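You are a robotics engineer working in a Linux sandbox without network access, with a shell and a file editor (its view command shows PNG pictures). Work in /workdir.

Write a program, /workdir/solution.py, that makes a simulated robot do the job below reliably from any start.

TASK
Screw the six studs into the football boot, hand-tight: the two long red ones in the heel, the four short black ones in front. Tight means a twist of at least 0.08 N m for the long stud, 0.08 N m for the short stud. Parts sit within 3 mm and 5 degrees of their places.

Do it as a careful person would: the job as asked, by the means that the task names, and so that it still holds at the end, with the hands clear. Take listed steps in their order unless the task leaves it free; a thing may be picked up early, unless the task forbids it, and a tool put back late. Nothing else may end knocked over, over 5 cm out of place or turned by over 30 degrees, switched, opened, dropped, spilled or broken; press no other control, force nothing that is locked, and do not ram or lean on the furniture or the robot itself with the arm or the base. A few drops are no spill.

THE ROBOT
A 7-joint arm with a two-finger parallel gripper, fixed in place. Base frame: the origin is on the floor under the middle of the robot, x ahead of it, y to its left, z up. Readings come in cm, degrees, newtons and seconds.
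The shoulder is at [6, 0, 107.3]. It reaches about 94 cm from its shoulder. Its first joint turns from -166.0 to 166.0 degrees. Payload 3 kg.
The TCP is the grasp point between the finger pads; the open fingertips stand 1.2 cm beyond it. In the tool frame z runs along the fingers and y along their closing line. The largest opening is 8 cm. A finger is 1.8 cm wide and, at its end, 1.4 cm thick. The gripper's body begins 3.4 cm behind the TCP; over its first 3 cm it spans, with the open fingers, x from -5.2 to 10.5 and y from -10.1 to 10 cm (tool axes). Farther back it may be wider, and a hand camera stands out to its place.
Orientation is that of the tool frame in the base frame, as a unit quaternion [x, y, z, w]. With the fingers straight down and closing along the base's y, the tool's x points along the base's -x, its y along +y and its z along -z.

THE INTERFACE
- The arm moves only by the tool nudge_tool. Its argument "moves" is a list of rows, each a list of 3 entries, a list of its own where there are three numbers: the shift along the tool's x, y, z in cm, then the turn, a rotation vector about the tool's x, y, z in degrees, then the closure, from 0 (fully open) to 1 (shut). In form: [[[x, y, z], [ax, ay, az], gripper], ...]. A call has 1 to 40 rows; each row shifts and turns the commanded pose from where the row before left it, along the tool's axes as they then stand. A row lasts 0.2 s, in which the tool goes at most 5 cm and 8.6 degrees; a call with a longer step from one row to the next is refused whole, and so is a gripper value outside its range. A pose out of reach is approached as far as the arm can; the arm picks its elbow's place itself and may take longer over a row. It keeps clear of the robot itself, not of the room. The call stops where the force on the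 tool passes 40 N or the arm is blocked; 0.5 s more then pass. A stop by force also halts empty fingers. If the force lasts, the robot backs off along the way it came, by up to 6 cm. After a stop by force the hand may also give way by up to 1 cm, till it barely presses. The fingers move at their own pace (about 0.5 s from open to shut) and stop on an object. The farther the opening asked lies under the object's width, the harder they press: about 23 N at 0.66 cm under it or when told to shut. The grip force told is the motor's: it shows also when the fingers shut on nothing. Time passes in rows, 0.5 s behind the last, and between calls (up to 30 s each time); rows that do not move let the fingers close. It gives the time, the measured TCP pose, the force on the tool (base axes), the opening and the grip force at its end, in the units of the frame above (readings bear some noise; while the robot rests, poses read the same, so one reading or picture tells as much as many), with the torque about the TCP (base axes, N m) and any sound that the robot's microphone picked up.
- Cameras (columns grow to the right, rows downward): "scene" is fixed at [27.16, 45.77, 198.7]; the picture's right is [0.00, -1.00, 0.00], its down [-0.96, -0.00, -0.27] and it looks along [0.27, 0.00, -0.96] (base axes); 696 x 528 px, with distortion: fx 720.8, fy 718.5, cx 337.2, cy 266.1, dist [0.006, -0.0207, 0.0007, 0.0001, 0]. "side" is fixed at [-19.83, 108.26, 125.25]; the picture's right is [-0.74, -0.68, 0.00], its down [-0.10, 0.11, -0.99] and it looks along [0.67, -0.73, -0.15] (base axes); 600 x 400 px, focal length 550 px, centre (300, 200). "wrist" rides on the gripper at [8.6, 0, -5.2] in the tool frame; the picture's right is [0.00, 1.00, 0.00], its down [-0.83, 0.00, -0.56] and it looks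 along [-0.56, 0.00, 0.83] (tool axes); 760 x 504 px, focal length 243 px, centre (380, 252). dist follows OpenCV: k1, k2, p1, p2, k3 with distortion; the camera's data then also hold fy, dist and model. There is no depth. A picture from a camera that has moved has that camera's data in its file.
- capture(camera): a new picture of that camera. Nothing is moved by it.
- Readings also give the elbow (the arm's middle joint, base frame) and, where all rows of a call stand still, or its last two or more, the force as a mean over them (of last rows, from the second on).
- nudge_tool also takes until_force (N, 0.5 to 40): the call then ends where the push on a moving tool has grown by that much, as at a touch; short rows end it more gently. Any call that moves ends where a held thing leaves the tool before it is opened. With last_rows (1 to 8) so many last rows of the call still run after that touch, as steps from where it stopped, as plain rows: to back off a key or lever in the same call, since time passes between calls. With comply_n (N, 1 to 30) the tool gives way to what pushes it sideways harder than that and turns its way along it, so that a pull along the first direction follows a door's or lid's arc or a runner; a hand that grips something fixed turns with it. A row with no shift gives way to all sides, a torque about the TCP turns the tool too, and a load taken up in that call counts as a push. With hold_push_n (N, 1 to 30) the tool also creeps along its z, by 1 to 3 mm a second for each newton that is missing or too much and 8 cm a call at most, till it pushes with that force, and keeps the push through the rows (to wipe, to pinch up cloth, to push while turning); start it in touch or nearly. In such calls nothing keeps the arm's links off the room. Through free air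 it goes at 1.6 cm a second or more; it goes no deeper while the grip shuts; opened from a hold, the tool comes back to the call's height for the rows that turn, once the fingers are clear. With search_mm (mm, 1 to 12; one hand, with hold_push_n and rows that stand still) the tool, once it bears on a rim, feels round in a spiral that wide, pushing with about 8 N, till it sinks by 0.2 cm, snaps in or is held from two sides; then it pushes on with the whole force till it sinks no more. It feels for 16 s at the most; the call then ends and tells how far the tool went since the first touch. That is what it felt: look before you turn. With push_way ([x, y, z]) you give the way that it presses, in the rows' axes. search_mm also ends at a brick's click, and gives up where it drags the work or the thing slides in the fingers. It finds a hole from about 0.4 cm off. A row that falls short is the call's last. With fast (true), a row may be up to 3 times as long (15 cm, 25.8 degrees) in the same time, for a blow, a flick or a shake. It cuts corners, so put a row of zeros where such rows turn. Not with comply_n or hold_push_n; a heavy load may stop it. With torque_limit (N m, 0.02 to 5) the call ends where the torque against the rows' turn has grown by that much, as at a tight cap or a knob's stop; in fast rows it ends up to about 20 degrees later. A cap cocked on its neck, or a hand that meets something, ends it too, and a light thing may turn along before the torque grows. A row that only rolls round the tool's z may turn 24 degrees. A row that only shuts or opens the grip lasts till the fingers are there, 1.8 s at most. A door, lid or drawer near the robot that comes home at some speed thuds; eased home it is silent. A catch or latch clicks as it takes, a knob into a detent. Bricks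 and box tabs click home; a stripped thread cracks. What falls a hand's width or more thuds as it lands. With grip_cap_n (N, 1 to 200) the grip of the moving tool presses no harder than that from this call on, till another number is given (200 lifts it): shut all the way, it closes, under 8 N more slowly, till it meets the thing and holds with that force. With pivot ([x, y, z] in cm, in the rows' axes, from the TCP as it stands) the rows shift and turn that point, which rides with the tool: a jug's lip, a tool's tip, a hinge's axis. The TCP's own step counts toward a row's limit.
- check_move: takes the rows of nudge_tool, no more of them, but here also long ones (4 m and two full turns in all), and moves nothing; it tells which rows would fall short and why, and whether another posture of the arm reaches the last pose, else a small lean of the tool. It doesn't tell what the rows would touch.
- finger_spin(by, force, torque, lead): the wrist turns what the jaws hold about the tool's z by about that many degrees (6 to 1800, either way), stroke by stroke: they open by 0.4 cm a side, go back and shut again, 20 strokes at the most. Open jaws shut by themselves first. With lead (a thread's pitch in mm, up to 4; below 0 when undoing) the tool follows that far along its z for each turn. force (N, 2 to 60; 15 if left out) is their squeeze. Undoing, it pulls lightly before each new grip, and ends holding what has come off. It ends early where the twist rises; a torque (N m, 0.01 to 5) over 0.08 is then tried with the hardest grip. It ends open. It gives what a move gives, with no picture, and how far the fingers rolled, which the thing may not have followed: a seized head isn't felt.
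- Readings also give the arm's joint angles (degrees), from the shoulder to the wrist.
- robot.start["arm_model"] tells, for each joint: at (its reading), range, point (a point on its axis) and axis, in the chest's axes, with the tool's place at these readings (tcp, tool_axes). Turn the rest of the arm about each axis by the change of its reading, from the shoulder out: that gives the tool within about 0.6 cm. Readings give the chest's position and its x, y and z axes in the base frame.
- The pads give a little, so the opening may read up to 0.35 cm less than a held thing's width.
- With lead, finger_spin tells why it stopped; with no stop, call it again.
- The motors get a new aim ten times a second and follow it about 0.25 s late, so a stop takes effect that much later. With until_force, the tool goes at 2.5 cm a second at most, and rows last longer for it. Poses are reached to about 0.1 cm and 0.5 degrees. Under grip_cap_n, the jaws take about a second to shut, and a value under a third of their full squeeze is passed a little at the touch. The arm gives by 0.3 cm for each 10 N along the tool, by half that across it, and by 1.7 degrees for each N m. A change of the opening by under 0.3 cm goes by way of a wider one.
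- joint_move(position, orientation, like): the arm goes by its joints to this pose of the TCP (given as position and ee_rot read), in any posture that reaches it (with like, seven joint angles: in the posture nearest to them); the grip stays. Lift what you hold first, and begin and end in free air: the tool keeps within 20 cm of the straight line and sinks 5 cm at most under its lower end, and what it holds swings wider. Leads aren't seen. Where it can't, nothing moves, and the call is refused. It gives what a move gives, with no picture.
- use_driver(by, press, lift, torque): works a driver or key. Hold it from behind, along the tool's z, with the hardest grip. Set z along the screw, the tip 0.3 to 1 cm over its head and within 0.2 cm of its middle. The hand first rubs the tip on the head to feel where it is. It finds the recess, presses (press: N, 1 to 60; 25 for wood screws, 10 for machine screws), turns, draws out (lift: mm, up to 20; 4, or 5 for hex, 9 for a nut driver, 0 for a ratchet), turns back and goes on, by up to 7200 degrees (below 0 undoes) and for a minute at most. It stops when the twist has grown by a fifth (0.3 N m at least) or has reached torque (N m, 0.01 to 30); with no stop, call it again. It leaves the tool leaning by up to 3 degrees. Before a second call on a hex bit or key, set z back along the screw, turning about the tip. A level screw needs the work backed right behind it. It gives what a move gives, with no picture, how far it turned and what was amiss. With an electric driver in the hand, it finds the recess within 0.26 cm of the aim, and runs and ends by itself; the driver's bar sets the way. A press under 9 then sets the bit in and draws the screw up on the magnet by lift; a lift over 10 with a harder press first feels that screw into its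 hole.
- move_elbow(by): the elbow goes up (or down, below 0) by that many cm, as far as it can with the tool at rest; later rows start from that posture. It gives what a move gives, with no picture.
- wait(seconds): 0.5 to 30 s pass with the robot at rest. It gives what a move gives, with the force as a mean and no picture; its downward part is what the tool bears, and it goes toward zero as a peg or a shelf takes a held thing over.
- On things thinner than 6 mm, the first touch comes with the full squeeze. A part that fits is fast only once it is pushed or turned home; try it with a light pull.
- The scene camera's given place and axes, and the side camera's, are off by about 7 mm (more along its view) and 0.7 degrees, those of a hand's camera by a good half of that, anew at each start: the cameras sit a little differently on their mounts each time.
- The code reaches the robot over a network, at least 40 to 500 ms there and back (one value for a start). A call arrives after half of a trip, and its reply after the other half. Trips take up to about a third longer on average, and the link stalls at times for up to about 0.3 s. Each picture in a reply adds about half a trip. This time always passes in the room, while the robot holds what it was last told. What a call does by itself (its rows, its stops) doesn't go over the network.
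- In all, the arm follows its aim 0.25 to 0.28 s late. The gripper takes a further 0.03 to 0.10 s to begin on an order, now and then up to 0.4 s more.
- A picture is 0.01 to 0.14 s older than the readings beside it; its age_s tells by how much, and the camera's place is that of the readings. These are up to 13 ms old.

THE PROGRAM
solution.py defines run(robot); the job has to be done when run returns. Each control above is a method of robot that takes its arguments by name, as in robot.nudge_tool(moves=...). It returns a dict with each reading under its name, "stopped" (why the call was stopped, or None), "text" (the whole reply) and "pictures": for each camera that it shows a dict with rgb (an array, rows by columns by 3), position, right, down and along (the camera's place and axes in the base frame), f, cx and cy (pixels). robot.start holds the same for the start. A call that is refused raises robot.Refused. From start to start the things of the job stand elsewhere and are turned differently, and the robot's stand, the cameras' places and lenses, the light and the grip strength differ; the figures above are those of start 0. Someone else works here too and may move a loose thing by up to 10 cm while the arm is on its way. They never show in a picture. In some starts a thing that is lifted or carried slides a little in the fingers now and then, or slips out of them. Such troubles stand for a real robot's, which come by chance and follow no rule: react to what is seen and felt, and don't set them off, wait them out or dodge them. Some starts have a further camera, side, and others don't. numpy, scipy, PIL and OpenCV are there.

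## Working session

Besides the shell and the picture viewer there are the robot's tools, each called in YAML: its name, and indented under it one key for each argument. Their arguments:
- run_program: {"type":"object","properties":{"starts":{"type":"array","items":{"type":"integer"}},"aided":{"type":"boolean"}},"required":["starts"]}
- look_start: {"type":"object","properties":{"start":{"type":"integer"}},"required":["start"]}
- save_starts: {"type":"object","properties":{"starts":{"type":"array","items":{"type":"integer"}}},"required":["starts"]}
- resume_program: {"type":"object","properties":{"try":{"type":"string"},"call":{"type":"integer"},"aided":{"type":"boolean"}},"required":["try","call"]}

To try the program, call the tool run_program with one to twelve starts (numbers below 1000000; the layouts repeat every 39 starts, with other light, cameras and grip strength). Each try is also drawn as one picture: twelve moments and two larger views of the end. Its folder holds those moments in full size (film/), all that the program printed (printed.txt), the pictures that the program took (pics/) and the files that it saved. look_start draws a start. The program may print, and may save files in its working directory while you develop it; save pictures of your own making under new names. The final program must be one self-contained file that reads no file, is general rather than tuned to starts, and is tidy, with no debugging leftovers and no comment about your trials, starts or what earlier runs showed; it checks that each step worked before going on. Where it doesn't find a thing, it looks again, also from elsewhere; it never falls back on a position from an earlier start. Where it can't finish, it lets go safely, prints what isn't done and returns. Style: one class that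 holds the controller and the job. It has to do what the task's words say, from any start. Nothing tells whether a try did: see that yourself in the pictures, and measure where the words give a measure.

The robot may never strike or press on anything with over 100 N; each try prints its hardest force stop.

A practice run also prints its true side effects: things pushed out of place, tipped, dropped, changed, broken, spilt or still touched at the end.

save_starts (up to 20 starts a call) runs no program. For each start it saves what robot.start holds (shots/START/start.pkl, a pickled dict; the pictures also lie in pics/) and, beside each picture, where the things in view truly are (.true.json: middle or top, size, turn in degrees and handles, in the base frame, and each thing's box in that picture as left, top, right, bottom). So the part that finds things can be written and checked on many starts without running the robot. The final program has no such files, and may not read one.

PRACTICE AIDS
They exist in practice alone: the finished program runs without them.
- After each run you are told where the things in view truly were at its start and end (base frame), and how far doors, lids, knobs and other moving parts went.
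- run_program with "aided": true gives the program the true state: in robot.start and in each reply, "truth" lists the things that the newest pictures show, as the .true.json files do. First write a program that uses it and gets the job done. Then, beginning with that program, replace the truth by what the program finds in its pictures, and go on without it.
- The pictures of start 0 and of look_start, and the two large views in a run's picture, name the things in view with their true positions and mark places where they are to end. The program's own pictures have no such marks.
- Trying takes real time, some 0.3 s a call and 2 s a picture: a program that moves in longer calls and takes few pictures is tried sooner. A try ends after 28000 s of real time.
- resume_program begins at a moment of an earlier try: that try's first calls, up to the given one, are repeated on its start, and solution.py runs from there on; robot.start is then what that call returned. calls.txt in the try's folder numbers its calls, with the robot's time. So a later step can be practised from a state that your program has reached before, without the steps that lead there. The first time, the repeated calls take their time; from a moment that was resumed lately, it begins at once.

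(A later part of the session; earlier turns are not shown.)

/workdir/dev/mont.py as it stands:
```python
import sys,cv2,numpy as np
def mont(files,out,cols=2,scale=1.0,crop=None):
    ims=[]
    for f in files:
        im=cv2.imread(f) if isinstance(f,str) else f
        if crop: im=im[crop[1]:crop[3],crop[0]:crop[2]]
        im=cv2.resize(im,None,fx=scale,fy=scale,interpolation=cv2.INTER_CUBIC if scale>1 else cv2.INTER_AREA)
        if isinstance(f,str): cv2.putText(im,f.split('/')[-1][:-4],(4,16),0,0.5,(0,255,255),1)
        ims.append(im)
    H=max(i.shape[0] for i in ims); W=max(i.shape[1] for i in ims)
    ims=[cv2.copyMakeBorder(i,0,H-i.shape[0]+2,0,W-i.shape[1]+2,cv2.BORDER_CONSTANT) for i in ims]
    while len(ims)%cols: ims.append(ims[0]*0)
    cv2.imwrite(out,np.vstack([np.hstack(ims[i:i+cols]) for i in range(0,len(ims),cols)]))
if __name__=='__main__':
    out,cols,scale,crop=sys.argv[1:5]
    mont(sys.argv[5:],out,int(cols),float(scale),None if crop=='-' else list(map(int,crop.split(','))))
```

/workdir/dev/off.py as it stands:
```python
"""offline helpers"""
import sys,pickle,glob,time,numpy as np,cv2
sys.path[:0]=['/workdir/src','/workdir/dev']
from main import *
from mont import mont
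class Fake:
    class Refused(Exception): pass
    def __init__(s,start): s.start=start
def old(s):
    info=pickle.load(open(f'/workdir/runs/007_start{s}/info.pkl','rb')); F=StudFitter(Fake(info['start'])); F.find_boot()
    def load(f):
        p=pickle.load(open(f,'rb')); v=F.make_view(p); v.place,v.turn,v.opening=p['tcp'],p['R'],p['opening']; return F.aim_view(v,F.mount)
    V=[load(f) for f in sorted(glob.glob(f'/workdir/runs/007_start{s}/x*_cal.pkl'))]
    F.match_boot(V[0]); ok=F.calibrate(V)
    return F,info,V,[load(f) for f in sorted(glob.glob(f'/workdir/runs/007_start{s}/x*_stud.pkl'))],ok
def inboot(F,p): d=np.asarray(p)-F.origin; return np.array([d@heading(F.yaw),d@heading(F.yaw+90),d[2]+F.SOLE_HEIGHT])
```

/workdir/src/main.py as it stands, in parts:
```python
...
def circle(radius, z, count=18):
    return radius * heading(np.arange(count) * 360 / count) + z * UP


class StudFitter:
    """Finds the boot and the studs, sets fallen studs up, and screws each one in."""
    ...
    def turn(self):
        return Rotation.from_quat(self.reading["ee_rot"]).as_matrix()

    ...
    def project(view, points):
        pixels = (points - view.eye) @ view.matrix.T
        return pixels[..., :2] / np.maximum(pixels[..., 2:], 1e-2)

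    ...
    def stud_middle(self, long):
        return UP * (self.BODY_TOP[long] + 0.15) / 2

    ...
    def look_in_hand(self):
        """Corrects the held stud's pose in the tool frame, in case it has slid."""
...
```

View /workdir/runs/012_start2/film.png

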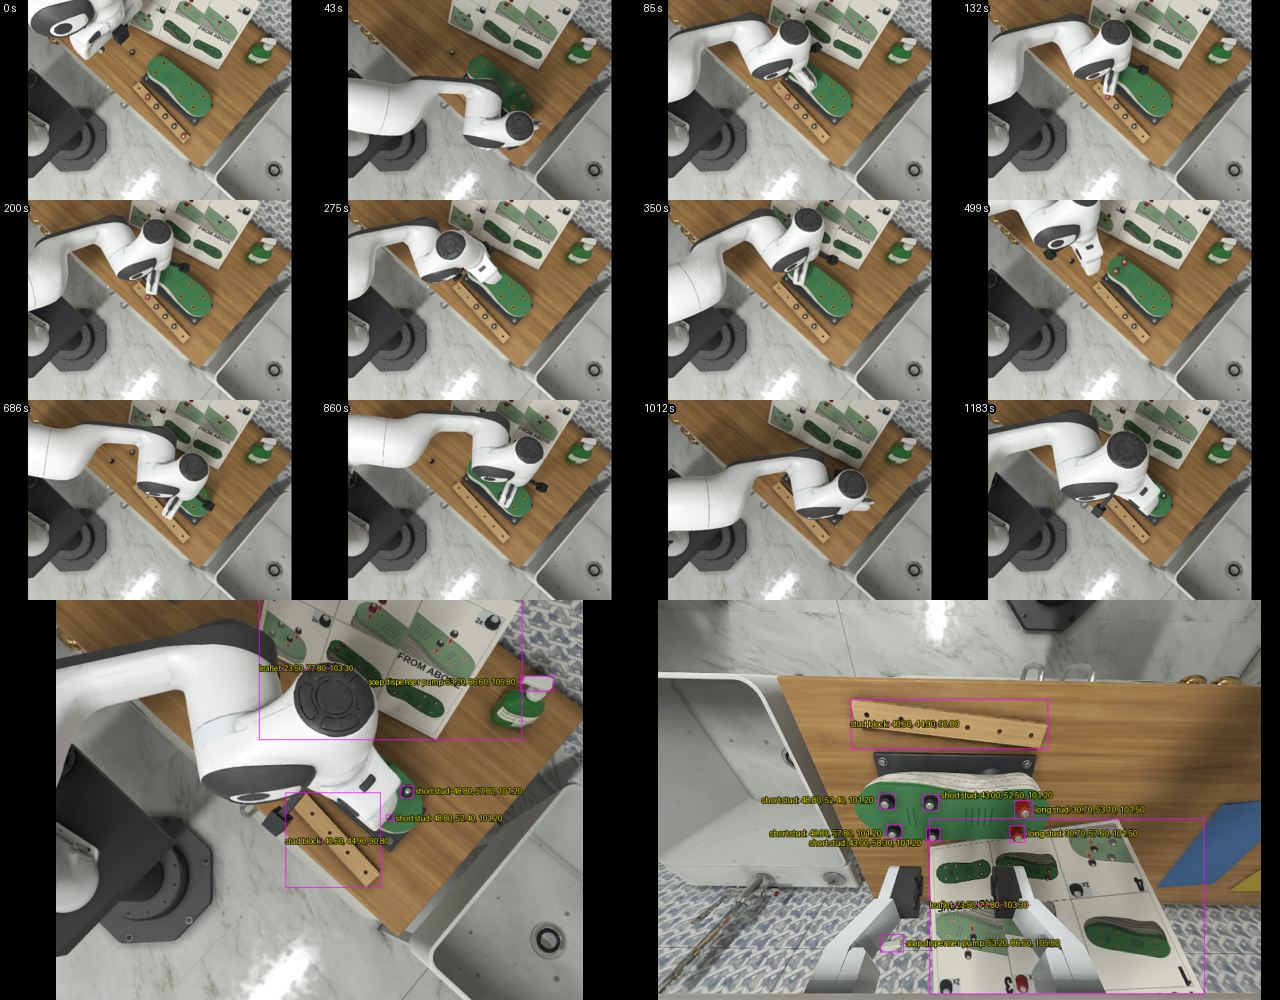

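```bash
cd /workdir; cp src/main.py tmp/main_v1.py; grep -v '^   #' runs/012_start2/log.txt | cut -c1-230; grep -h SOUND runs/012*/log.txt | head
```

```text
< calibrate True [0.07, -0.22, 0.3, -0.28, 0.27, -0.54][30.5, 55.26, 100.8]0.55 cpu0.1
> look_around [] #12
< look_around [<view>,<view>,<view>]  cpu0.3
< survey None [<S [38.2, 45.13, 92.42] s0.97>,<S [43.21, 44.58, 92.42] s0.96>,<S [48.01, 44.23, 92.42] s0.96>,<S [15.7, 55.12, 91.42] s0.94>,<L [53.02, 43.68, 91.92] s0.77>,<L [33.2, 45.68, 91.92] s0.74>] rack [[40.6, 44.96, 91.62
> fill [0] #18
> pick_up [<L [53.02, 43.68, 91.92] s0.77>,0] #18
< fit_pose None <L [53.05, 43.71, 92.42] tilt0 az0 hex25> cpu0.5
< plan_grip {'cost': '0.47', 'place': '[53.05, 43.71, 93.16]', 'turn': 'y-65 l-0', 'opening': '3.1', 'direct': 'True', 'askew': 'False'}  cpu0.6
< pick_up True  cpu1.9
> start_thread [0] #32
< look_in_hand None [0.01, 0.0, 0.65] axis [-0.0, 0.0, -1.0] cpu0.1
> feel_for_thread [] #38
< caught True  cpu0.0
< feel_for_thread True  cpu0.0
< start_thread [-0.1,290]  cpu0.2
> tighten [0,-0.1,290] #41
< tighten [2052.24,0.18]  cpu0.7
< is_seated True  cpu0.1
The near heel stud is tight at 0.18 N m after 5.7 turns.
< fill None  cpu3.0
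> fill [1] #119
> pick_up [<L [33.2, 45.68, 91.92] s0.74>,1] #119
< fit_pose None <L [33.11, 45.67, 92.41] tilt0 az0 hex24> cpu0.6
< plan_grip {'cost': '3.2', 'place': '[33.14, 45.54, 93.4]', 'turn': 'y-81 l-22', 'opening': '3.1', 'direct': 'True', 'askew': 'False'}  cpu0.8
< pick_up True  cpu2.0
> start_thread [1] #133
< look_in_hand None [0.25, 0.0, 1.05] axis [-0.38, -0.0, -0.92] cpu0.2
> feel_for_thread [] #138
< caught True  cpu0.0
< feel_for_thread True  cpu0.0
< start_thread [-22.62,270]  cpu0.4
> tighten [1,-22.62,270] #141
< tighten [2343.12,0.15]  cpu0.9
< is_seated True  cpu0.2
The far heel stud is tight at 0.15 N m after 6.5 turns.
< fill None  cpu3.4
> fill [2] #203
> pick_up [<S [38.2, 45.13, 92.42] s0.97>,2] #203
< fit_pose None <S [38.1, 45.15, 92.22] tilt0 az0 hex28> cpu1.3
< plan_grip {'cost': '2.76', 'place': '[38.11, 45.11, 93.33]', 'turn': 'y-77 l-7', 'opening': '3.1', 'direct': 'True', 'askew': 'False'}  cpu0.6
< pick_up True  cpu2.6
> start_thread [2] #218
< look_in_hand None [0.17, -0.0, 1.86] axis [-0.07, 0.0, -1.0] cpu0.2
< look_in_hand None [0.1, -0.0, 1.77] axis [0.07, 0.0, -1.0] cpu0.2
< look_in_hand None [0.1, -0.0, 1.87] axis [0.07, 0.0, -1.0] cpu0.2
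! start_thread the thread was not found
! fill the thread was not found
At the near middle socket: the thread was not found
> let_go [] #239
> set_down [] #239
< set_down None  cpu0.3
< let_go None  cpu0.3
> look_around [] #244
< look_around [<view>,<view>,<view>]  cpu0.4
< survey None [<S [43.01, 44.58, 92.42] s0.98>,<S [48.01, 44.23, 92.42] s0.98>,<S [15.5, 55.11, 91.42] s0.94>,<S [12.19, 46.68, 91.42] s0.93>] rack [[40.6, 44.96, 91.62],-5.45] card 16.13 cpu4.6
> fill [2] #250
> pick_up [<S [43.01, 44.58, 92.42] s0.98>,2] #250
< fit_pose None <S [43.11, 44.64, 92.18] tilt0 az0 hex24> cpu1.4
< plan_grip {'cost': '2.3', 'place': '[43.13, 44.6, 93.29]', 'turn': 'y-66 l-7', 'opening': '3.1', 'direct': 'True', 'askew': 'False'}  cpu0.5
< pick_up True  cpu2.6
> start_thread [2] #265
< look_in_hand None [0.26, -0.0, 2.05] axis [-0.12, 0.0, -0.99] cpu0.1
< look_in_hand None [0.22, -0.0, 2.05] axis [-0.07, 0.0, -1.0] cpu0.2
< look_in_hand None [0.22, -0.0, 2.05] axis [-0.07, 0.0, -1.0] cpu0.1
! start_thread the thread was not found
! fill the thread was not found
At the near middle socket: the thread was not found
> let_go [] #283
> set_down [] #283
< set_down None  cpu0.2
< let_go None  cpu0.2
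> look_around [] #288
< look_around [<view>,<view>,<view>,<view>,<view>,<view>]  cpu0.6
< survey None [<S [48.01, 44.23, 92.42] s0.97>,<S [15.5, 55.11, 91.42] s0.95>,<S [3.75, 50.4, 90.92] s0.93>,<S [12.19, 46.68, 91.42] s0.93>] rack [[40.4, 44.95, 91.62],-5.45] card 14.1 cpu4.7
> fill [2] #300
> pick_up [<S [48.01, 44.23, 92.42] s0.97>,2] #300
< fit_pose None <S [47.97, 44.14, 92.19] tilt0 az0 hex27> cpu1.1
< plan_grip {'cost': '1.57', 'place': '[47.99, 44.1, 93.29]', 'turn': 'y-63 l-7', 'opening': '3.1', 'direct': 'True', 'askew': 'False'}  cpu0.5
< pick_up True  cpu2.2
> start_thread [2] #315
< look_in_hand None [0.08, -0.0, 1.23] axis [-0.15, -0.0, -0.99] cpu0.1
> feel_for_thread [] #319
< caught False  cpu0.0
< caught True  cpu0.0
< feel_for_thread True  cpu0.0
< start_thread [-8.56,290]  cpu0.3
> tighten [2,-8.56,290] #326
< tighten [1813.92,0.14]  cpu0.6
< is_seated True  cpu0.2
The near middle stud is tight at 0.14 N m after 5.0 turns.
< fill None  cpu3.3
> fill [3] #380
> pick_up [<S [15.5, 55.11, 91.42] s0.95>,3] #380
< fit_pose None <S [15.67, 55.35, 91.12] tilt0 az0 hex-8> cpu0.9
< plan_grip {'cost': '0.09', 'place': '[15.67, 55.35, 92.12]', 'turn': 'y-38 l0', 'opening': '3.1', 'direct': 'True', 'askew': 'False'}  cpu0.5
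< pick_up True  cpu2.1
> start_thread [3] #394
< look_in_hand None [0.01, -0.0, 0.88] axis [0.01, -0.0, -1.0] cpu0.1
> feel_for_thread [] #400
< caught True  cpu0.0
< feel_for_thread True  cpu0.0
< start_thread [0.79,290]  cpu0.3
> tighten [3,0.79,290] #403
< tighten [1983.52,0.17]  cpu0.6
< is_seated True  cpu0.2
The far middle stud is tight at 0.17 N m after 5.5 turns.
< fill None  cpu3.2
> fill [4] #458
> pick_up [<S [3.75, 50.4, 90.92] s0.93>,4] #458
< fit_pose None <S [3.94, 50.55, 91.07] tilt35 az-141 hex-14> cpu0.7
< plan_grip {'cost': '2.83', 'place': '[3.47, 50.17, 91.91]', 'turn': 'y39 l37', 'opening': '3.1', 'direct': 'True', 'askew': 'False'}  cpu0.6
< pick_up True  cpu2.0
> start_thread [4] #473
< look_in_hand None [-0.09, 0.0, 1.07] axis [0.04, 0.0, -1.0] cpu0.1
> feel_for_thread [] #478
< caught True  cpu0.0
< feel_for_thread True  cpu0.0
< start_thread [2.16,290]  cpu0.3
> tighten [4,2.16,290] #481
< tighten [1798.95,0.15]  cpu0.5
< is_seated True  cpu0.2
The near toe stud is tight at 0.15 N m after 5.0 turns.
< fill None  cpu3.0
> fill [5] #526
> pick_up [<S [12.19, 46.68, 91.42] s0.93>,5] #526
< fit_pose None <S [12.06, 46.87, 91.1] tilt31 az-158 hex-7> cpu0.7
< plan_grip {'cost': '1.28', 'place': '[11.58, 46.68, 91.97]', 'turn': 'y22 l30', 'opening': '3.1', 'direct': 'True', 'askew': 'False'}  cpu0.5
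< pick_up True  cpu1.9
> start_thread [5] #539
< look_in_hand None [0.07, 0.0, 1.11] axis [-0.03, 0.0, -1.0] cpu0.2
> feel_for_thread [] #545
< caught True  cpu0.0
< feel_for_thread True  cpu0.0
< start_thread [-1.66,290]  cpu0.3
> tighten [5,-1.66,290] #548
< tighten [1803.63,0.14]  cpu0.6
< is_seated True  cpu0.2
The far toe stud is tight at 0.14 N m after 5.0 turns.
< fill None  cpu2.9
All six studs are in and tight.
```

```bash
cd /workdir; awk '/> fill \[2\] #203/,/> look_around \[\] #244/' runs/012_start2/log.txt | cut -c1-200; ls runs/012_start2/ | head -50 | tr '\n' ' '
```

```text
> fill [2] #203
> pick_up [<S [38.2, 45.13, 92.42] s0.97>,2] #203
   #204 t414 nudge r1  p[30.76, 57.53, 104.33] y-164 l-0.2 F[-0.3, -0.1, -0.3] M0.0 o6.01 q3 22 q7 55  
   #205 t416 nudge r10  p[38.22, 45.17, 98.87] y-105 l-0.5 F[-0.3, 0.5, 0.8] M0.01 o6.01 q3 22 q7 -18  
   #207 t420 nudge r15  p[38.17, 45.15, 98.89] y0 l-0.0 F[-0.1, 0.1, 0.8] M-0.01 o6.01 q3 29 q7 -122  
< fit_pose None <S [38.1, 45.15, 92.22] tilt0 az0 hex28> cpu1.3
< plan_grip {'cost': '2.76', 'place': '[38.11, 45.11, 93.33]', 'turn': 'y-77 l-7', 'opening': '3.1', 'direct': 'True', 'askew': 'False'}  cpu0.6
   #209 t424 nudge r1  p[38.16, 45.16, 98.9] y0 l-0.0 F[0.4, -0.1, 0.2] M0.02 o3.15 q3 29 q7 -122  
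   #210 t428 nudge r14  p[38.04, 44.94, 96.6] y-77 l-7.4 F[-0.3, 1.5, 1.6] M-0.02 o3.15 q3 28 q7 -53  
   #212 t429 nudge r1  p[38.16, 44.5, 96.82] y-77 l-7.4 F[0.6, 0.3, 0.2] M0.0 o3.15 q3 28 q7 -54  
   #213 t430 nudge r1  p[38.26, 44.56, 96.87] y-77 l-7.7 F[-0.2, 0.3, 0.4] M0.02 o3.15 q3 28 q7 -54  
   #214 t431 nudge r1  p[38.33, 44.63, 96.87] y-77 l-7.4 F[0.3, -0.9, 0.4] M0.02 o3.15 q3 28 q7 -53  
   #215 t434 nudge r9 {'until_force': 5} p[38.13, 45.31, 93.39] y-77 l-7.1 F[-0.3, 0.0, -0.2] M-0.03 o3.15 q3 27 q7 -50  
   #216 t434 nudge r1  p[38.14, 45.08, 93.23] y-77 l-7.7 F[-1.1, 0.3, 0.0] M-0.03 o3.15 q3 27 q7 -52  
   #217 t436 nudge r1  p[38.16, 45.1, 93.25] y-77 l-7.7 F[0.4, -0.4, 0.3] M-0.04 o1.56 q3 27 q7 -52  
   #218 t438 nudge r4  p[38.18, 45.09, 95.77] y-77 l-7.7 F[0.1, -0.3, -0.9] M0.0 o1.56 q3 28 q7 -53  
< pick_up True  cpu2.6
> start_thread [2] #218
   #219 t443 nudge r23  p[42.89, 52.47, 104.67] y70 l-7.8 F[-0.4, -0.1, -0.1] M-0.02 o1.56 q3 39 q7 -184  
< look_in_hand None [0.17, -0.0, 1.86] axis [-0.07, 0.0, -1.0] cpu0.2
   #221 t444 nudge r1  p[42.99, 52.44, 104.67] y70 l-3.8 F[0.3, 1.0, -0.6] M0.0 o1.56 q3 40 q7 -185  
   #222 t445 nudge r1  p[43.0, 52.43, 104.44] y70 l-3.9 F[-0.1, -0.1, -0.9] M0.0 o1.56 q3 40 q7 -184  
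   #223 t446 nudge r1  p[42.97, 52.43, 104.56] y70 l-3.4 F[-0.1, -0.8, -0.8] M0.01 o1.56 q3 40 q7 -184  
   #224 t450 nudge r14 {'until_force': 3} p[42.8, 52.37, 103.35] y70 l-4.2 F[-0.9, -0.4, 0.2] M0.0 o1.56 q3 40 q7 -184  
   #225 t451 nudge r4  p[42.74, 52.31, 105.09] y70 l-4.1 F[-0.1, 0.2, -0.7] M0.0 o1.56 q3 41 q7 -184  
   #226 t452 nudge r2  p[42.78, 52.15, 105.51] y60 l1.1 F[0.0, 0.4, 0.0] M0.01 o1.56 q3 40 q7 -176  
< look_in_hand None [0.1, -0.0, 1.77] axis [0.07, 0.0, -1.0] cpu0.2
   #228 t454 nudge r2  p[42.62, 52.17, 104.48] y60 l9.2 F[0.6, -0.7, -0.3] M0.01 o1.56 q3 41 q7 -177  
   #229 t455 nudge r1  p[42.8, 51.99, 104.34] y60 l9.3 F[0.3, -0.7, 0.1] M-0.01 o1.56 q3 41 q7 -178  
   #230 t456 nudge r1  p[42.71, 52.05, 104.52] y60 l9.0 F[0.2, -0.7, 1.5] M-0.01 o1.56 q3 41 q7 -177  
   #231 t459 nudge r15 {'until_force': 3} p[42.9, 52.22, 103.13] y60 l9.0 F[0.2, 0.3, -0.1] M-0.01 o1.56 q3 41 q7 -176  
   #232 t461 nudge r4  p[42.91, 52.28, 104.95] y60 l9.0 F[0.3, 0.1, -0.2] M0.02 o1.56 q3 41 q7 -177  
   #233 t462 nudge r2  p[42.86, 52.38, 105.59] y70 l-0.9 F[-0.2, 0.6, 0.5] M-0.01 o1.56 q3 40 q7 -186  
< look_in_hand None [0.1, -0.0, 1.87] axis [0.07, 0.0, -1.0] cpu0.2
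   #235 t463 nudge r1  p[42.87, 52.48, 104.36] y70 l-0.8 F[-0.1, 0.4, -1.2] M0.0 o1.56 q3 39 q7 -186  
   #236 t464 nudge r1  p[42.96, 52.57, 104.63] y70 l-0.8 F[-0.2, -0.3, -0.2] M-0.02 o1.56 q3 39 q7 -185  
   #237 t465 nudge r1  p[43.0, 52.41, 104.49] y70 l-1.3 F[-0.3, 0.2, -0.4] M0.01 o1.56 q3 39 q7 -186  
   #238 t468 nudge r13 {'until_force': 3} p[42.87, 52.53, 103.19] y70 l-1.0 F[0.2, 0.2, -0.1] M0.01 o1.56 q3 39 q7 -185  
   #239 t470 nudge r4  p[42.94, 52.45, 104.94] y70 l-1.0 F[-0.4, 0.8, -0.3] M-0.02 o1.56 q3 40 q7 -186  
! start_thread the thread was not found
! fill the thread was not found
At the near middle socket: the thread was not found
> let_go [] #239
> set_down [] #239
   #240 t474 nudge r15  p[11.38, 46.9, 94.2] y20 l42.1 F[-0.1, 0.5, 0.1] M0.01 o1.56 q3 82 q7 -64  
   #241 t475 nudge r3 {'until_force': 3} p[11.3, 46.62, 93.5] y20 l42.0 F[-0.5, -1.1, -0.4] M-0.01 o1.56 q3 85 q7 -63  
   #242 t480 nudge r21 {'until_force': 2.5} p[11.29, 46.53, 91.89] y20 l42.0 F[-0.6, -0.2, 0.3] M0.03 o1.56 q3 92 q7 -61  
   #243 t481 nudge r1  p[11.24, 46.56, 91.89] y20 l42.0 F[0.2, -1.0, 0.3] M0.0 o2.78 q3 92 q7 -61  
   #244 t482 nudge r5  p[9.08, 45.61, 94.54] y20 l42.0 F[0.9, -0.9, -0.3] M0.02 o2.78 q3 77 q7 -64  
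< set_down None  cpu0.3
< let_go None  cpu0.3
> look_around [] #244
calls.txt film film.png log.txt pics printed.txt solution.py x0018_survey.pkl x0023_fit_pose.pkl x0026_pick_up.pkl x0034_look_in_hand.pkl x0119_is_seated.pkl x0124_fit_pose.pkl x0127_pick_up.pkl x0135_look_in_hand.pkl x0203_is_seated.pkl x0208_fit_pose.pkl x0211_pick_up.pkl x0220_look_in_hand.pkl x0227_look_in_hand.pkl x0234_look_in_hand.pkl x0250_survey.pkl x0255_fit_pose.pkl x0258_pick_up.pkl x0267_look_in_hand.pkl x0272_look_in_hand.pkl x0278_look_in_hand.pkl x0300_survey.pkl x0305_fit_pose.pkl x0308_pick_up.pkl x0317_look_in_hand.pkl x0380_is_seated.pkl x0385_fit_pose.pkl x0388_pick_up.pkl x0396_look_in_hand.pkl x0458_is_seated.pkl x0463_fit_pose.pkl x0466_pick_up.pkl x0475_look_in_hand.pkl x0526_is_seated.pkl x0531_fit_pose.pkl x0534_pick_up.pkl x0541_look_in_hand.pkl x0594_is_seated.pkl 
```

```bash
cd /workdir; for s in 0 1; do grep -v '^   #' runs/012_start$s/log.txt | grep -E '^(!|At|The|NOT|< (look_in|plan_grip|caught F|survey))' | cut -c1-170; done
```

```text
< survey None [<S [53.69, 35.11, 92.41] s0.99>,<S [54.87, 45.12, 92.41] s0.99>,<S [54.28, 40.12, 92.41] s0.99>,<L [55.46, 50.12, 91.91] s0.99>,<S [55.86, 54.92, 92.41] s0
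< plan_grip {'cost': '0.69', 'place': '[55.44, 50.1, 93.13]', 'turn': 'y142 l0', 'opening': '3.1', 'direct': 'True', 'askew': 'False'}  cpu0.6
< look_in_hand None [0.05, 0.0, 0.63] axis [0.0, 0.0, -1.0] cpu0.1
The near heel stud is tight at 0.16 N m after 5.1 turns.
< plan_grip {'cost': '0.1', 'place': '[53.15, 19.89, 92.1]', 'turn': 'y-142 l0', 'opening': '3.1', 'direct': 'True', 'askew': 'False'}  cpu0.5
< look_in_hand None [0.05, -0.0, 0.86] axis [-0.02, 0.0, -1.0] cpu0.2
The far heel stud is tight at 0.14 N m after 5.2 turns.
< plan_grip {'cost': '1.43', 'place': '[53.82, 35.19, 93.15]', 'turn': 'y-172 l0', 'opening': '3.1', 'direct': 'True', 'askew': 'False'}  cpu0.5
< look_in_hand None [0.1, 0.0, 1.01] axis [0.0, -0.0, -1.0] cpu0.1
The near middle stud is tight at 0.24 N m after 5.0 turns.
< plan_grip {'cost': '1.46', 'place': '[54.91, 45.12, 93.15]', 'turn': 'y142 l0', 'opening': '3.1', 'direct': 'True', 'askew': 'False'}  cpu0.6
< look_in_hand None [0.0, 0.0, 1.1] axis [-0.05, -0.0, -1.0] cpu0.1
The far middle stud is tight at 0.13 N m after 5.2 turns.
< plan_grip {'cost': '1.6', 'place': '[54.35, 40.16, 93.14]', 'turn': 'y-171 l0', 'opening': '3.1', 'direct': 'True', 'askew': 'False'}  cpu0.5
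< look_in_hand None [0.02, -0.0, 1.25] axis [-0.03, 0.0, -1.0] cpu0.2
The near toe stud is tight at 0.15 N m after 5.0 turns.
< plan_grip {'cost': '0.07', 'place': '[55.99, 55.07, 93.19]', 'turn': 'y-91 l0', 'opening': '3.1', 'direct': 'True', 'askew': 'False'}  cpu0.5
< look_in_hand None [-0.06, 0.0, 1.07] axis [-0.0, 0.0, -1.0] cpu0.2
The far toe stud is tight at 0.13 N m after 5.4 turns.
< survey None [<S [66.1, 24.56, 92.36] s0.97>,<S [62.28, 27.81, 92.36] s0.97>,<S [58.6, 30.91, 92.36] s0.96>,<L [69.93, 21.32, 91.86] s0.96>,<S [52.06, 50.42, 91.36] s0.9
< plan_grip {'cost': '0.89', 'place': '[70.06, 21.36, 93.07]', 'turn': 'y-103 l0', 'opening': '3.1', 'direct': 'True', 'askew': 'False'}  cpu0.6
< look_in_hand None [-0.1, 0.0, 0.68] axis [-0.02, -0.0, -1.0] cpu0.2
The near heel stud is tight at 0.16 N m after 5.1 turns.
< plan_grip {'cost': '0.27', 'place': '[54.78, 34.28, 93.17]', 'turn': 'y-160 l0', 'opening': '3.1', 'direct': 'True', 'askew': 'False'}  cpu0.5
< look_in_hand None [0.03, -0.0, 0.55] axis [0.01, 0.0, -1.0] cpu0.1
The far heel stud is tight at 0.15 N m after 5.0 turns.
< plan_grip {'cost': '1.81', 'place': '[66.22, 24.57, 93.06]', 'turn': 'y-99 l0', 'opening': '3.1', 'direct': 'True', 'askew': 'False'}  cpu0.5
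< look_in_hand None [0.12, -0.0, 1.04] axis [-0.02, 0.0, -1.0] cpu0.1
The near middle stud is tight at 0.12 N m after 5.7 turns.
< plan_grip {'cost': '1.71', 'place': '[62.4, 27.8, 93.04]', 'turn': 'y-161 l-0', 'opening': '3.1', 'direct': 'True', 'askew': 'False'}  cpu0.5
< look_in_hand None [0.07, 0.0, 0.85] axis [-0.0, -0.0, -1.0] cpu0.1
The far middle stud is tight at 0.20 N m after 5.0 turns.
< plan_grip {'cost': '1.38', 'place': '[58.59, 31.05, 93.05]', 'turn': 'y-160 l0', 'opening': '3.1', 'direct': 'True', 'askew': 'False'}  cpu0.5
! start_thread the stud slipped out of the fingers
! fill the stud slipped out of the fingers
At the near toe socket: the stud slipped out of the fingers
< survey None [<S [58.6, 30.91, 92.36] s0.96>,<S [52.06, 50.42, 91.36] s0.89>] rack [[60.44, 29.36, 91.56],-40.9] card 17.57 cpu4.4
< plan_grip {'cost': '0.92', 'place': '[58.59, 31.04, 93.08]', 'turn': 'y-159 l-0', 'opening': '3.1', 'direct': 'True', 'askew': 'False'}  cpu0.5
< look_in_hand None [-0.04, -0.0, 0.72] axis [-0.09, 0.0, -1.0] cpu0.1
The near toe stud is tight at 0.15 N m after 5.0 turns.
< plan_grip {'cost': '1.81', 'place': '[52.17, 50.5, 92.03]', 'turn': 'y-172 l0', 'opening': '3.1', 'direct': 'True', 'askew': 'False'}  cpu0.5
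< look_in_hand None [-0.06, -0.0, 0.8] axis [-0.02, -0.0, -1.0] cpu0.1
The far toe stud is tight at 0.12 N m after 5.2 turns.
```

```bash
cd /workdir; cat >> dev/off.py <<'E'
def unslim(d):
    v=Record(**d); v.rgb=v.rgb.astype(np.float32); logs=np.log(cv2.GaussianBlur(v.rgb,(0,0),0.6)+6); v.redness=logs[...,0]-logs[...,1]; v.blueness=logs[...,2]-logs[...,1]; return v
def blank():
    return StudFitter(Fake(pickle.load(open('/workdir/shots/0/start.pkl','rb'))))
def load(f):
    x=pickle.load(open(f,'rb')); F=blank(); F.__dict__.update(x[0])
    if len(x)==3: return F,[unslim(d) for d in x[1]],x[2]
    return F,unslim(x[1])
def overlay(F,v,stud,middle,turn,half=45,scale=4,colour=(0,255,255)):
    c=F.project(v,middle); x0,y0=(c-half).round().astype(int)
    im=cv2.warpAffine(v.rgb[...,::-1].astype(np.uint8),np.float32([[scale,0,-x0*scale],[0,scale,-y0*scale]]),(2*half*scale,)*2,flags=cv2.INTER_CUBIC)
    if stud is not None:
        P=(F.project(v,middle+(stud.points-F.stud_middle(stud.long))@turn.T)-(x0,y0))*scale
        for p in P: cv2.circle(im,tuple(np.rint(p).astype(int)),1,colour,-1)
    return im
E
cat > dev/t3.py <<'E'
from off import *
ims=[]
for f in sys.argv[1:]:
    F,v=load(f); s=F.held
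    m0,t0=v.place+v.turn@s.middle,v.turn@s.turn
    F.look=lambda:v; a=s.middle.copy(); F.look_in_hand()
    m1,t1=v.place+v.turn@s.middle,v.turn@s.turn
    print(f[-28:],a.round(2),s.middle.round(2))
    ims+=[overlay(F,v,None,m0,t0,35),overlay(F,v,s,m1,t1,35)]
mont(ims,'/workdir/tmp/a.png',cols=4)
E
cd dev; python3 t3.py ../runs/012_start2/x0{220,267,317,396,135}_look_in_hand.pkl $(ls ../runs/012_start1/*look_in_hand.pkl | sed -n 5p); cd ..;  grep -B12 -A3 '^! start_thread' runs/012_start1/log.txt | cut -c1-200
```

```text
tart2/x0220_look_in_hand.pkl [0.07 0.   1.03] [ 0.17 -0.    1.86]
tart2/x0267_look_in_hand.pkl [ 0.15 -0.    1.14] [ 0.26 -0.    2.05]
tart2/x0317_look_in_hand.pkl [ 0.06 -0.    1.12] [ 0.08 -0.    1.23]
tart2/x0396_look_in_hand.pkl [ 0.01 -0.    0.98] [ 0.01 -0.    0.88]
tart2/x0135_look_in_hand.pkl [ 0.27 -0.    1.03] [0.25 0.   1.05]
tart1/x0335_look_in_hand.pkl [-0.03 -0.    0.95] [-0.04 -0.    0.72]
< plan_grip {'cost': '1.38', 'place': '[58.59, 31.05, 93.05]', 'turn': 'y-160 l0', 'opening': '3.1', 'direct': 'True', 'askew': 'False'}  cpu0.5
   #304 t625 nudge r1  p[58.61, 30.92, 98.87] y45 l-0.1 F[-1.4, -0.8, 0.7] M-0.01 o3.11 q3 27 q7 -188  
   #305 t632 nudge r31  p[58.68, 31.0, 96.58] y-160 l0.2 F[1.1, 0.6, 0.6] M-0.01 o3.11 q3 10 q7 13  
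   #307 t634 nudge r1  p[58.54, 31.15, 96.59] y-159 l-0.2 F[-0.5, -0.3, -0.7] M-0.01 o3.11 q3 10 q7 13  
   #308 t635 nudge r1  p[58.61, 30.97, 96.45] y-160 l0.2 F[-0.2, -0.5, -1.1] M0.0 o3.11 q3 10 q7 13  
   #309 t636 nudge r1  p[58.53, 31.14, 96.57] y-160 l0.2 F[0.1, 0.5, -1.1] M-0.01 o3.11 q3 10 q7 13  
   #310 t638 nudge r9 {'until_force': 5} p[58.61, 30.94, 93.07] y-159 l-0.4 F[-0.5, 0.1, -0.7] M0.0 o3.11 q3 10 q7 13  
   #311 t640 nudge r1  p[58.6, 30.96, 93.08] y-159 l-0.4 F[0.8, 0.5, -0.4] M-0.02 o1.58 q3 10 q7 13  
   #312 t641 nudge r4  p[58.54, 30.95, 95.49] y-159 l-0.4 F[1.0, -0.7, -0.5] M0.02 o1.6 q3 10 q7 13  
< pick_up True  cpu2.5
> start_thread [4] #312
   #313 t642 nudge r30  p[58.49, 30.99, 96.15] y-159 l-0.5 F[-2.0, -0.7, 3.0] M-0.01 o0.01 q3 10 q7 13 stopped in row 2: the held thing left the tool; the commanded pose is now the measured one 
! start_thread the stud slipped out of the fingers
! fill the stud slipped out of the fingers
At the near toe socket: the stud slipped out of the fingers
> let_go [] #313
```

View /workdir/tmp/a.png

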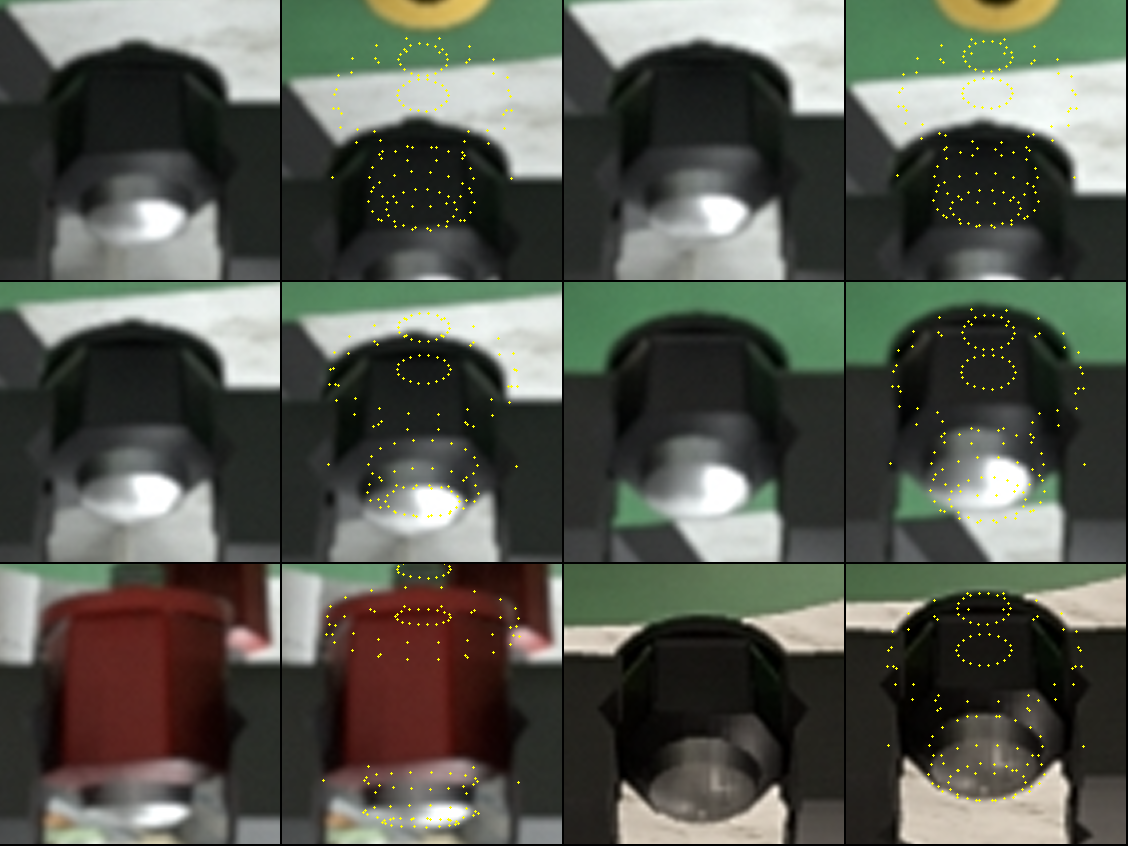

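```bash
cd /workdir; awk '/> start_thread \[1\] #133/,/< tighten/' runs/012_start2/log.txt | sed "s/{'torque_limit': 0.15}/TL/; s/nudge //" | cut -c1-135
```

```text
> start_thread [1] #133
   #134 t256 r26  p[30.46, 57.59, 105.06] y80 l-22.5 F[-0.3, -0.6, 1.5] M0.02 o1.7 q3 41 q7 -179  
< look_in_hand None [0.25, 0.0, 1.05] axis [-0.38, -0.0, -0.92] cpu0.2
   #136 t258 r1  p[30.49, 57.81, 103.88] y80 l-22.8 F[-0.4, 0.4, 0.7] M0.0 o1.7 q3 41 q7 -179  
   #137 t259 r1  p[30.59, 57.69, 104.01] y80 l-22.8 F[0.0, -0.4, -0.5] M-0.04 o1.7 q3 41 q7 -179  
   #138 t261 r14 {'until_force': 3} p[30.7, 57.78, 103.2] y80 l-22.8 F[0.3, 0.1, 0.3] M0.01 o1.57 q3 41 q7 -179 stopped in row 9: the f
> feel_for_thread [] #138
   #139 t263 r9 {'until_force': 3.5} p[30.7, 57.78, 103.2] y80 l-22.8 F[-0.5, -0.5, -0.6] M0.02 o1.57 q3 41 q7 -179 stopped in row 7: t
   #140 t265 r9 {'until_force': 3.5} p[30.7, 57.78, 103.2] y80 l-22.8 F[0.3, -0.4, -0.3] M0.02 o1.57 q3 41 q7 -179 stopped in row 5: th
< caught True  cpu0.0
< feel_for_thread True  cpu0.0
   #141 t267 r9 {'until_force': 3} p[30.7, 57.78, 103.2] y80 l-22.8 F[-0.1, -0.1, 0.5] M0.0 o1.57 q3 41 q7 -179 stopped in row 6: the f
< start_thread [-22.62,270]  cpu0.4
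> tighten [1,-22.62,270] #141
   #142 t272 r22 TL p[30.61, 57.46, 103.14] y-100 l-23.5 F[8.9, 11.5, -0.2] M-0.03 o1.57 q3 26 q7 -18  
   #143 t274 r1  p[30.59, 57.42, 103.14] y-100 l-23.5 F[-0.8, 0.2, 0.2] M0.01 o2.77 q3 26 q7 -18  
   #144 t275 r3  p[30.27, 57.27, 104.84] y-100 l-23.1 F[0.0, -1.2, 0.1] M0.02 o2.77 q3 27 q7 -18  
   #145 t281 r25  p[30.5, 57.58, 105.06] y80 l0.3 F[0.2, -0.2, 0.3] M-0.03 o2.77 q3 44 q7 -184  
   #146 t282 r1  p[30.48, 57.44, 104.94] y80 l-0.4 F[-0.5, 0.8, -0.3] M0.01 o2.77 q3 44 q7 -183  
   #147 t283 r1  p[30.49, 57.57, 104.85] y80 l0.2 F[0.1, 0.9, -0.3] M0.0 o2.77 q3 44 q7 -183  
   #148 t284 r5 {'until_force': 5} p[30.58, 57.51, 102.83] y79 l0.2 F[-0.5, 0.2, 0.8] M0.03 o2.77 q3 44 q7 -182  
   #149 t285 r1  p[30.49, 57.57, 102.87] y80 l-0.3 F[-0.4, 0.2, 1.0] M-0.01 o2.77 q3 43 q7 -182  
   #150 t286 r1  p[30.63, 57.52, 102.86] y80 l-0.2 F[4.1, 1.4, -0.2] M0.01 o1.59 q3 43 q7 -182  
   #151 t294 r35 TL p[30.73, 57.59, 102.78] y150 l-0.4 F[7.7, -0.8, 0.6] M-0.02 o1.58 q3 11 q7 100  
   #152 t296 r1  p[30.73, 57.59, 102.78] y150 l-0.4 F[-0.1, -0.5, 0.4] M-0.02 o2.77 q3 11 q7 100  
   #153 t302 r29  p[30.11, 57.27, 102.88] y30 l-0.2 F[-0.7, -0.2, 0.4] M0.01 o2.77 q3 41 q7 -134  
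   #154 t303 r1  p[30.45, 57.57, 102.78] y30 l-0.3 F[-0.1, 0.0, 0.0] M-0.01 o2.77 q3 41 q7 -133  
   #155 t304 r1  p[30.5, 57.53, 102.76] y30 l-0.3 F[1.4, -2.2, 0.0] M0.05 o1.61 q3 41 q7 -133  
   #156 t307 r12 TL p[30.81, 57.52, 102.74] y149 l-0.1 F[4.8, 0.6, 0.0] M-0.01 o1.6 q3 13 q7 100  
   #157 t309 r1  p[30.81, 57.52, 102.74] y149 l-0.1 F[0.2, 1.1, -0.5] M-0.02 o2.78 q3 13 q7 100  
   #158 t315 r29  p[29.92, 57.37, 102.69] y30 l-0.1 F[0.3, 0.3, -0.3] M0.02 o2.78 q3 44 q7 -132  
   #159 t316 r1  p[30.56, 57.48, 102.7] y29 l-0.3 F[-0.5, -0.4, -0.6] M0.01 o2.78 q3 44 q7 -132  
   #160 t317 r1  p[30.47, 57.56, 102.81] y29 l-0.2 F[-0.3, 0.1, -0.1] M0.01 o2.78 q3 44 q7 -132  
   #161 t318 r1  p[30.47, 57.56, 102.69] y29 l0.4 F[0.0, -0.2, 0.2] M0.01 o2.78 q3 44 q7 -132  
   #162 t319 r1  p[30.5, 57.53, 102.68] y29 l0.4 F[0.9, -0.5, -1.4] M-0.02 o1.69 q3 44 q7 -132  
   #163 t322 r12 TL p[30.86, 57.49, 102.61] y150 l-0.3 F[6.3, 3.4, 1.1] M0.0 o1.57 q3 15 q7 100  
   #164 t324 r1  p[30.87, 57.49, 102.61] y149 l-0.4 F[0.0, -1.0, -0.6] M0.01 o2.79 q3 15 q7 101  
   #165 t330 r29  p[29.88, 57.23, 102.67] y30 l-0.5 F[0.2, 0.0, 0.0] M-0.03 o2.79 q3 46 q7 -132  
   #166 t331 r1  p[30.5, 57.43, 102.67] y30 l-0.2 F[-0.9, -1.1, 0.4] M-0.01 o2.79 q3 46 q7 -132  
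   #167 t332 r1  p[30.5, 57.44, 102.69] y30 l-0.2 F[-0.3, -0.6, -0.2] M0.0 o2.79 q3 46 q7 -132  
   #168 t333 r1  p[30.53, 57.64, 102.66] y29 l0.4 F[-0.5, 1.1, 0.4] M0.02 o2.79 q3 46 q7 -131  
   #169 t334 r1  p[30.57, 57.59, 102.64] y29 l0.3 F[1.7, -2.4, -0.2] M-0.01 o1.76 q3 46 q7 -131  
   #170 t338 r12 TL p[30.66, 57.6, 102.57] y150 l-0.6 F[6.6, -0.2, 0.9] M0.01 o1.7 q3 16 q7 101  
   #171 t339 r1  p[30.66, 57.61, 102.56] y150 l-0.4 F[-0.2, -0.4, 0.4] M-0.01 o2.78 q3 16 q7 101  
   #172 t346 r29  p[30.42, 57.38, 102.64] y30 l-0.6 F[-0.3, -0.5, -0.2] M0.04 o2.78 q3 47 q7 -132  
   #173 t347 r1  p[30.48, 57.58, 102.48] y30 l-0.1 F[-1.3, 0.9, -0.3] M0.0 o2.78 q3 47 q7 -132  
   #174 t348 r1  p[30.41, 57.5, 102.64] y29 l0.0 F[-0.5, -0.5, 0.5] M-0.02 o2.78 q3 46 q7 -131  
   #175 t348 r1  p[30.51, 57.54, 102.53] y30 l-0.1 F[1.1, 0.2, 0.1] M0.0 o2.78 q3 47 q7 -132  
   #176 t350 r1  p[30.51, 57.53, 102.54] y30 l-0.1 F[-0.2, -0.2, 0.0] M0.0 o1.79 q3 47 q7 -132  
   #177 t353 r12 TL p[30.54, 57.69, 102.47] y150 l-0.2 F[3.8, 3.5, -0.3] M0.0 o1.59 q3 16 q7 100  
   #178 t355 r1  p[30.54, 57.69, 102.47] y150 l-0.2 F[0.2, -0.6, 0.0] M0.01 o2.78 q3 16 q7 101  
   #179 t361 r29  p[30.57, 57.22, 102.43] y31 l-0.4 F[-0.5, 0.0, 0.5] M-0.03 o2.78 q3 47 q7 -133  
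   #180 t362 r1  p[30.52, 57.55, 102.58] y30 l0.2 F[-0.3, 0.6, -0.3] M0.0 o2.78 q3 47 q7 -131  
   #181 t363 r1  p[30.52, 57.54, 102.57] y30 l0.1 F[1.0, -0.8, 0.4] M0.01 o1.74 q3 47 q7 -131  
   #182 t366 r12 TL p[30.63, 57.64, 102.51] y149 l-0.3 F[5.6, 4.6, -0.2] M-0.02 o1.58 q3 16 q7 101  
   #183 t368 r1  p[30.63, 57.64, 102.51] y149 l-0.3 F[-0.1, 0.5, -0.5] M0.0 o2.78 q3 16 q7 101  
   #184 t375 r29  p[30.37, 57.35, 102.46] y30 l-0.3 F[-1.0, 0.0, -0.3] M-0.01 o2.78 q3 48 q7 -132  
   #185 t376 r1  p[30.47, 57.55, 102.46] y29 l-0.4 F[-0.1, -0.2, 0.2] M-0.04 o2.78 q3 48 q7 -131  
   #186 t377 r1  p[30.48, 57.52, 102.51] y29 l-0.3 F[0.9, -3.2, 0.1] M0.03 o1.57 q3 48 q7 -131  
   #187 t380 r12 TL p[30.85, 57.51, 102.45] y150 l-0.1 F[6.8, 2.3, -0.7] M-0.04 o1.56 q3 17 q7 101  
   #188 t382 r1  p[30.85, 57.51, 102.45] y149 l0.0 F[-0.6, -0.2, 0.9] M0.02 o2.8 q3 17 q7 101  
   #189 t388 r29  p[29.88, 57.1, 102.4] y30 l-0.5 F[-0.2, 0.2, -0.4] M-0.01 o2.8 q3 49 q7 -131  
   #190 t389 r1  p[30.56, 57.62, 102.37] y29 l-0.1 F[0.6, 0.7, -0.4] M0.02 o2.8 q3 48 q7 -130  
   #191 t390 r1  p[30.53, 57.44, 102.47] y30 l0.5 F[-0.1, 0.0, -0.6] M-0.03 o2.8 q3 48 q7 -130  
   #192 t391 r1  p[30.53, 57.63, 102.36] y30 l-0.3 F[-0.7, -0.5, -0.4] M-0.03 o2.8 q3 48 q7 -130  
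   #193 t392 r1  p[30.58, 57.58, 102.36] y29 l-0.4 F[0.2, -2.4, 0.7] M-0.03 o1.64 q3 48 q7 -130  
   #194 t395 r12 TL p[30.72, 57.61, 102.29] y150 l-0.0 F[2.9, -3.1, 2.0] M0.02 o1.59 q3 16 q7 100  
   #195 t397 r1  p[30.72, 57.61, 102.29] y150 l-0.0 F[0.2, 0.3, -0.4] M0.02 o2.79 q3 17 q7 101  
   #196 t403 r29  p[30.18, 57.34, 102.34] y31 l-0.2 F[0.1, 0.3, 0.4] M-0.02 o2.79 q3 48 q7 -132  
   #197 t404 r1  p[30.5, 57.5, 102.41] y30 l0.3 F[0.5, -1.1, -0.8] M0.02 o2.79 q3 48 q7 -131  
   #198 t406 r1  p[30.47, 57.52, 102.42] y30 l0.0 F[-0.5, 0.5, -0.1] M0.02 o1.63 q3 48 q7 -130  
   #199 t408 r12 TL p[30.74, 57.61, 102.37] y-164 l-0.2 F[-1.6, 0.6, 0.1] M0.15 o1.63 q3 22 q7 56 stopped in row 12: the torque grew by
   #200 t410 r3  p[30.74, 57.62, 102.37] y-164 l-0.2 F[-0.3, 0.3, -0.3] M0.15 o1.61 q3 22 q7 56  
< tighten [2343.12,0.15]  cpu0.9
```

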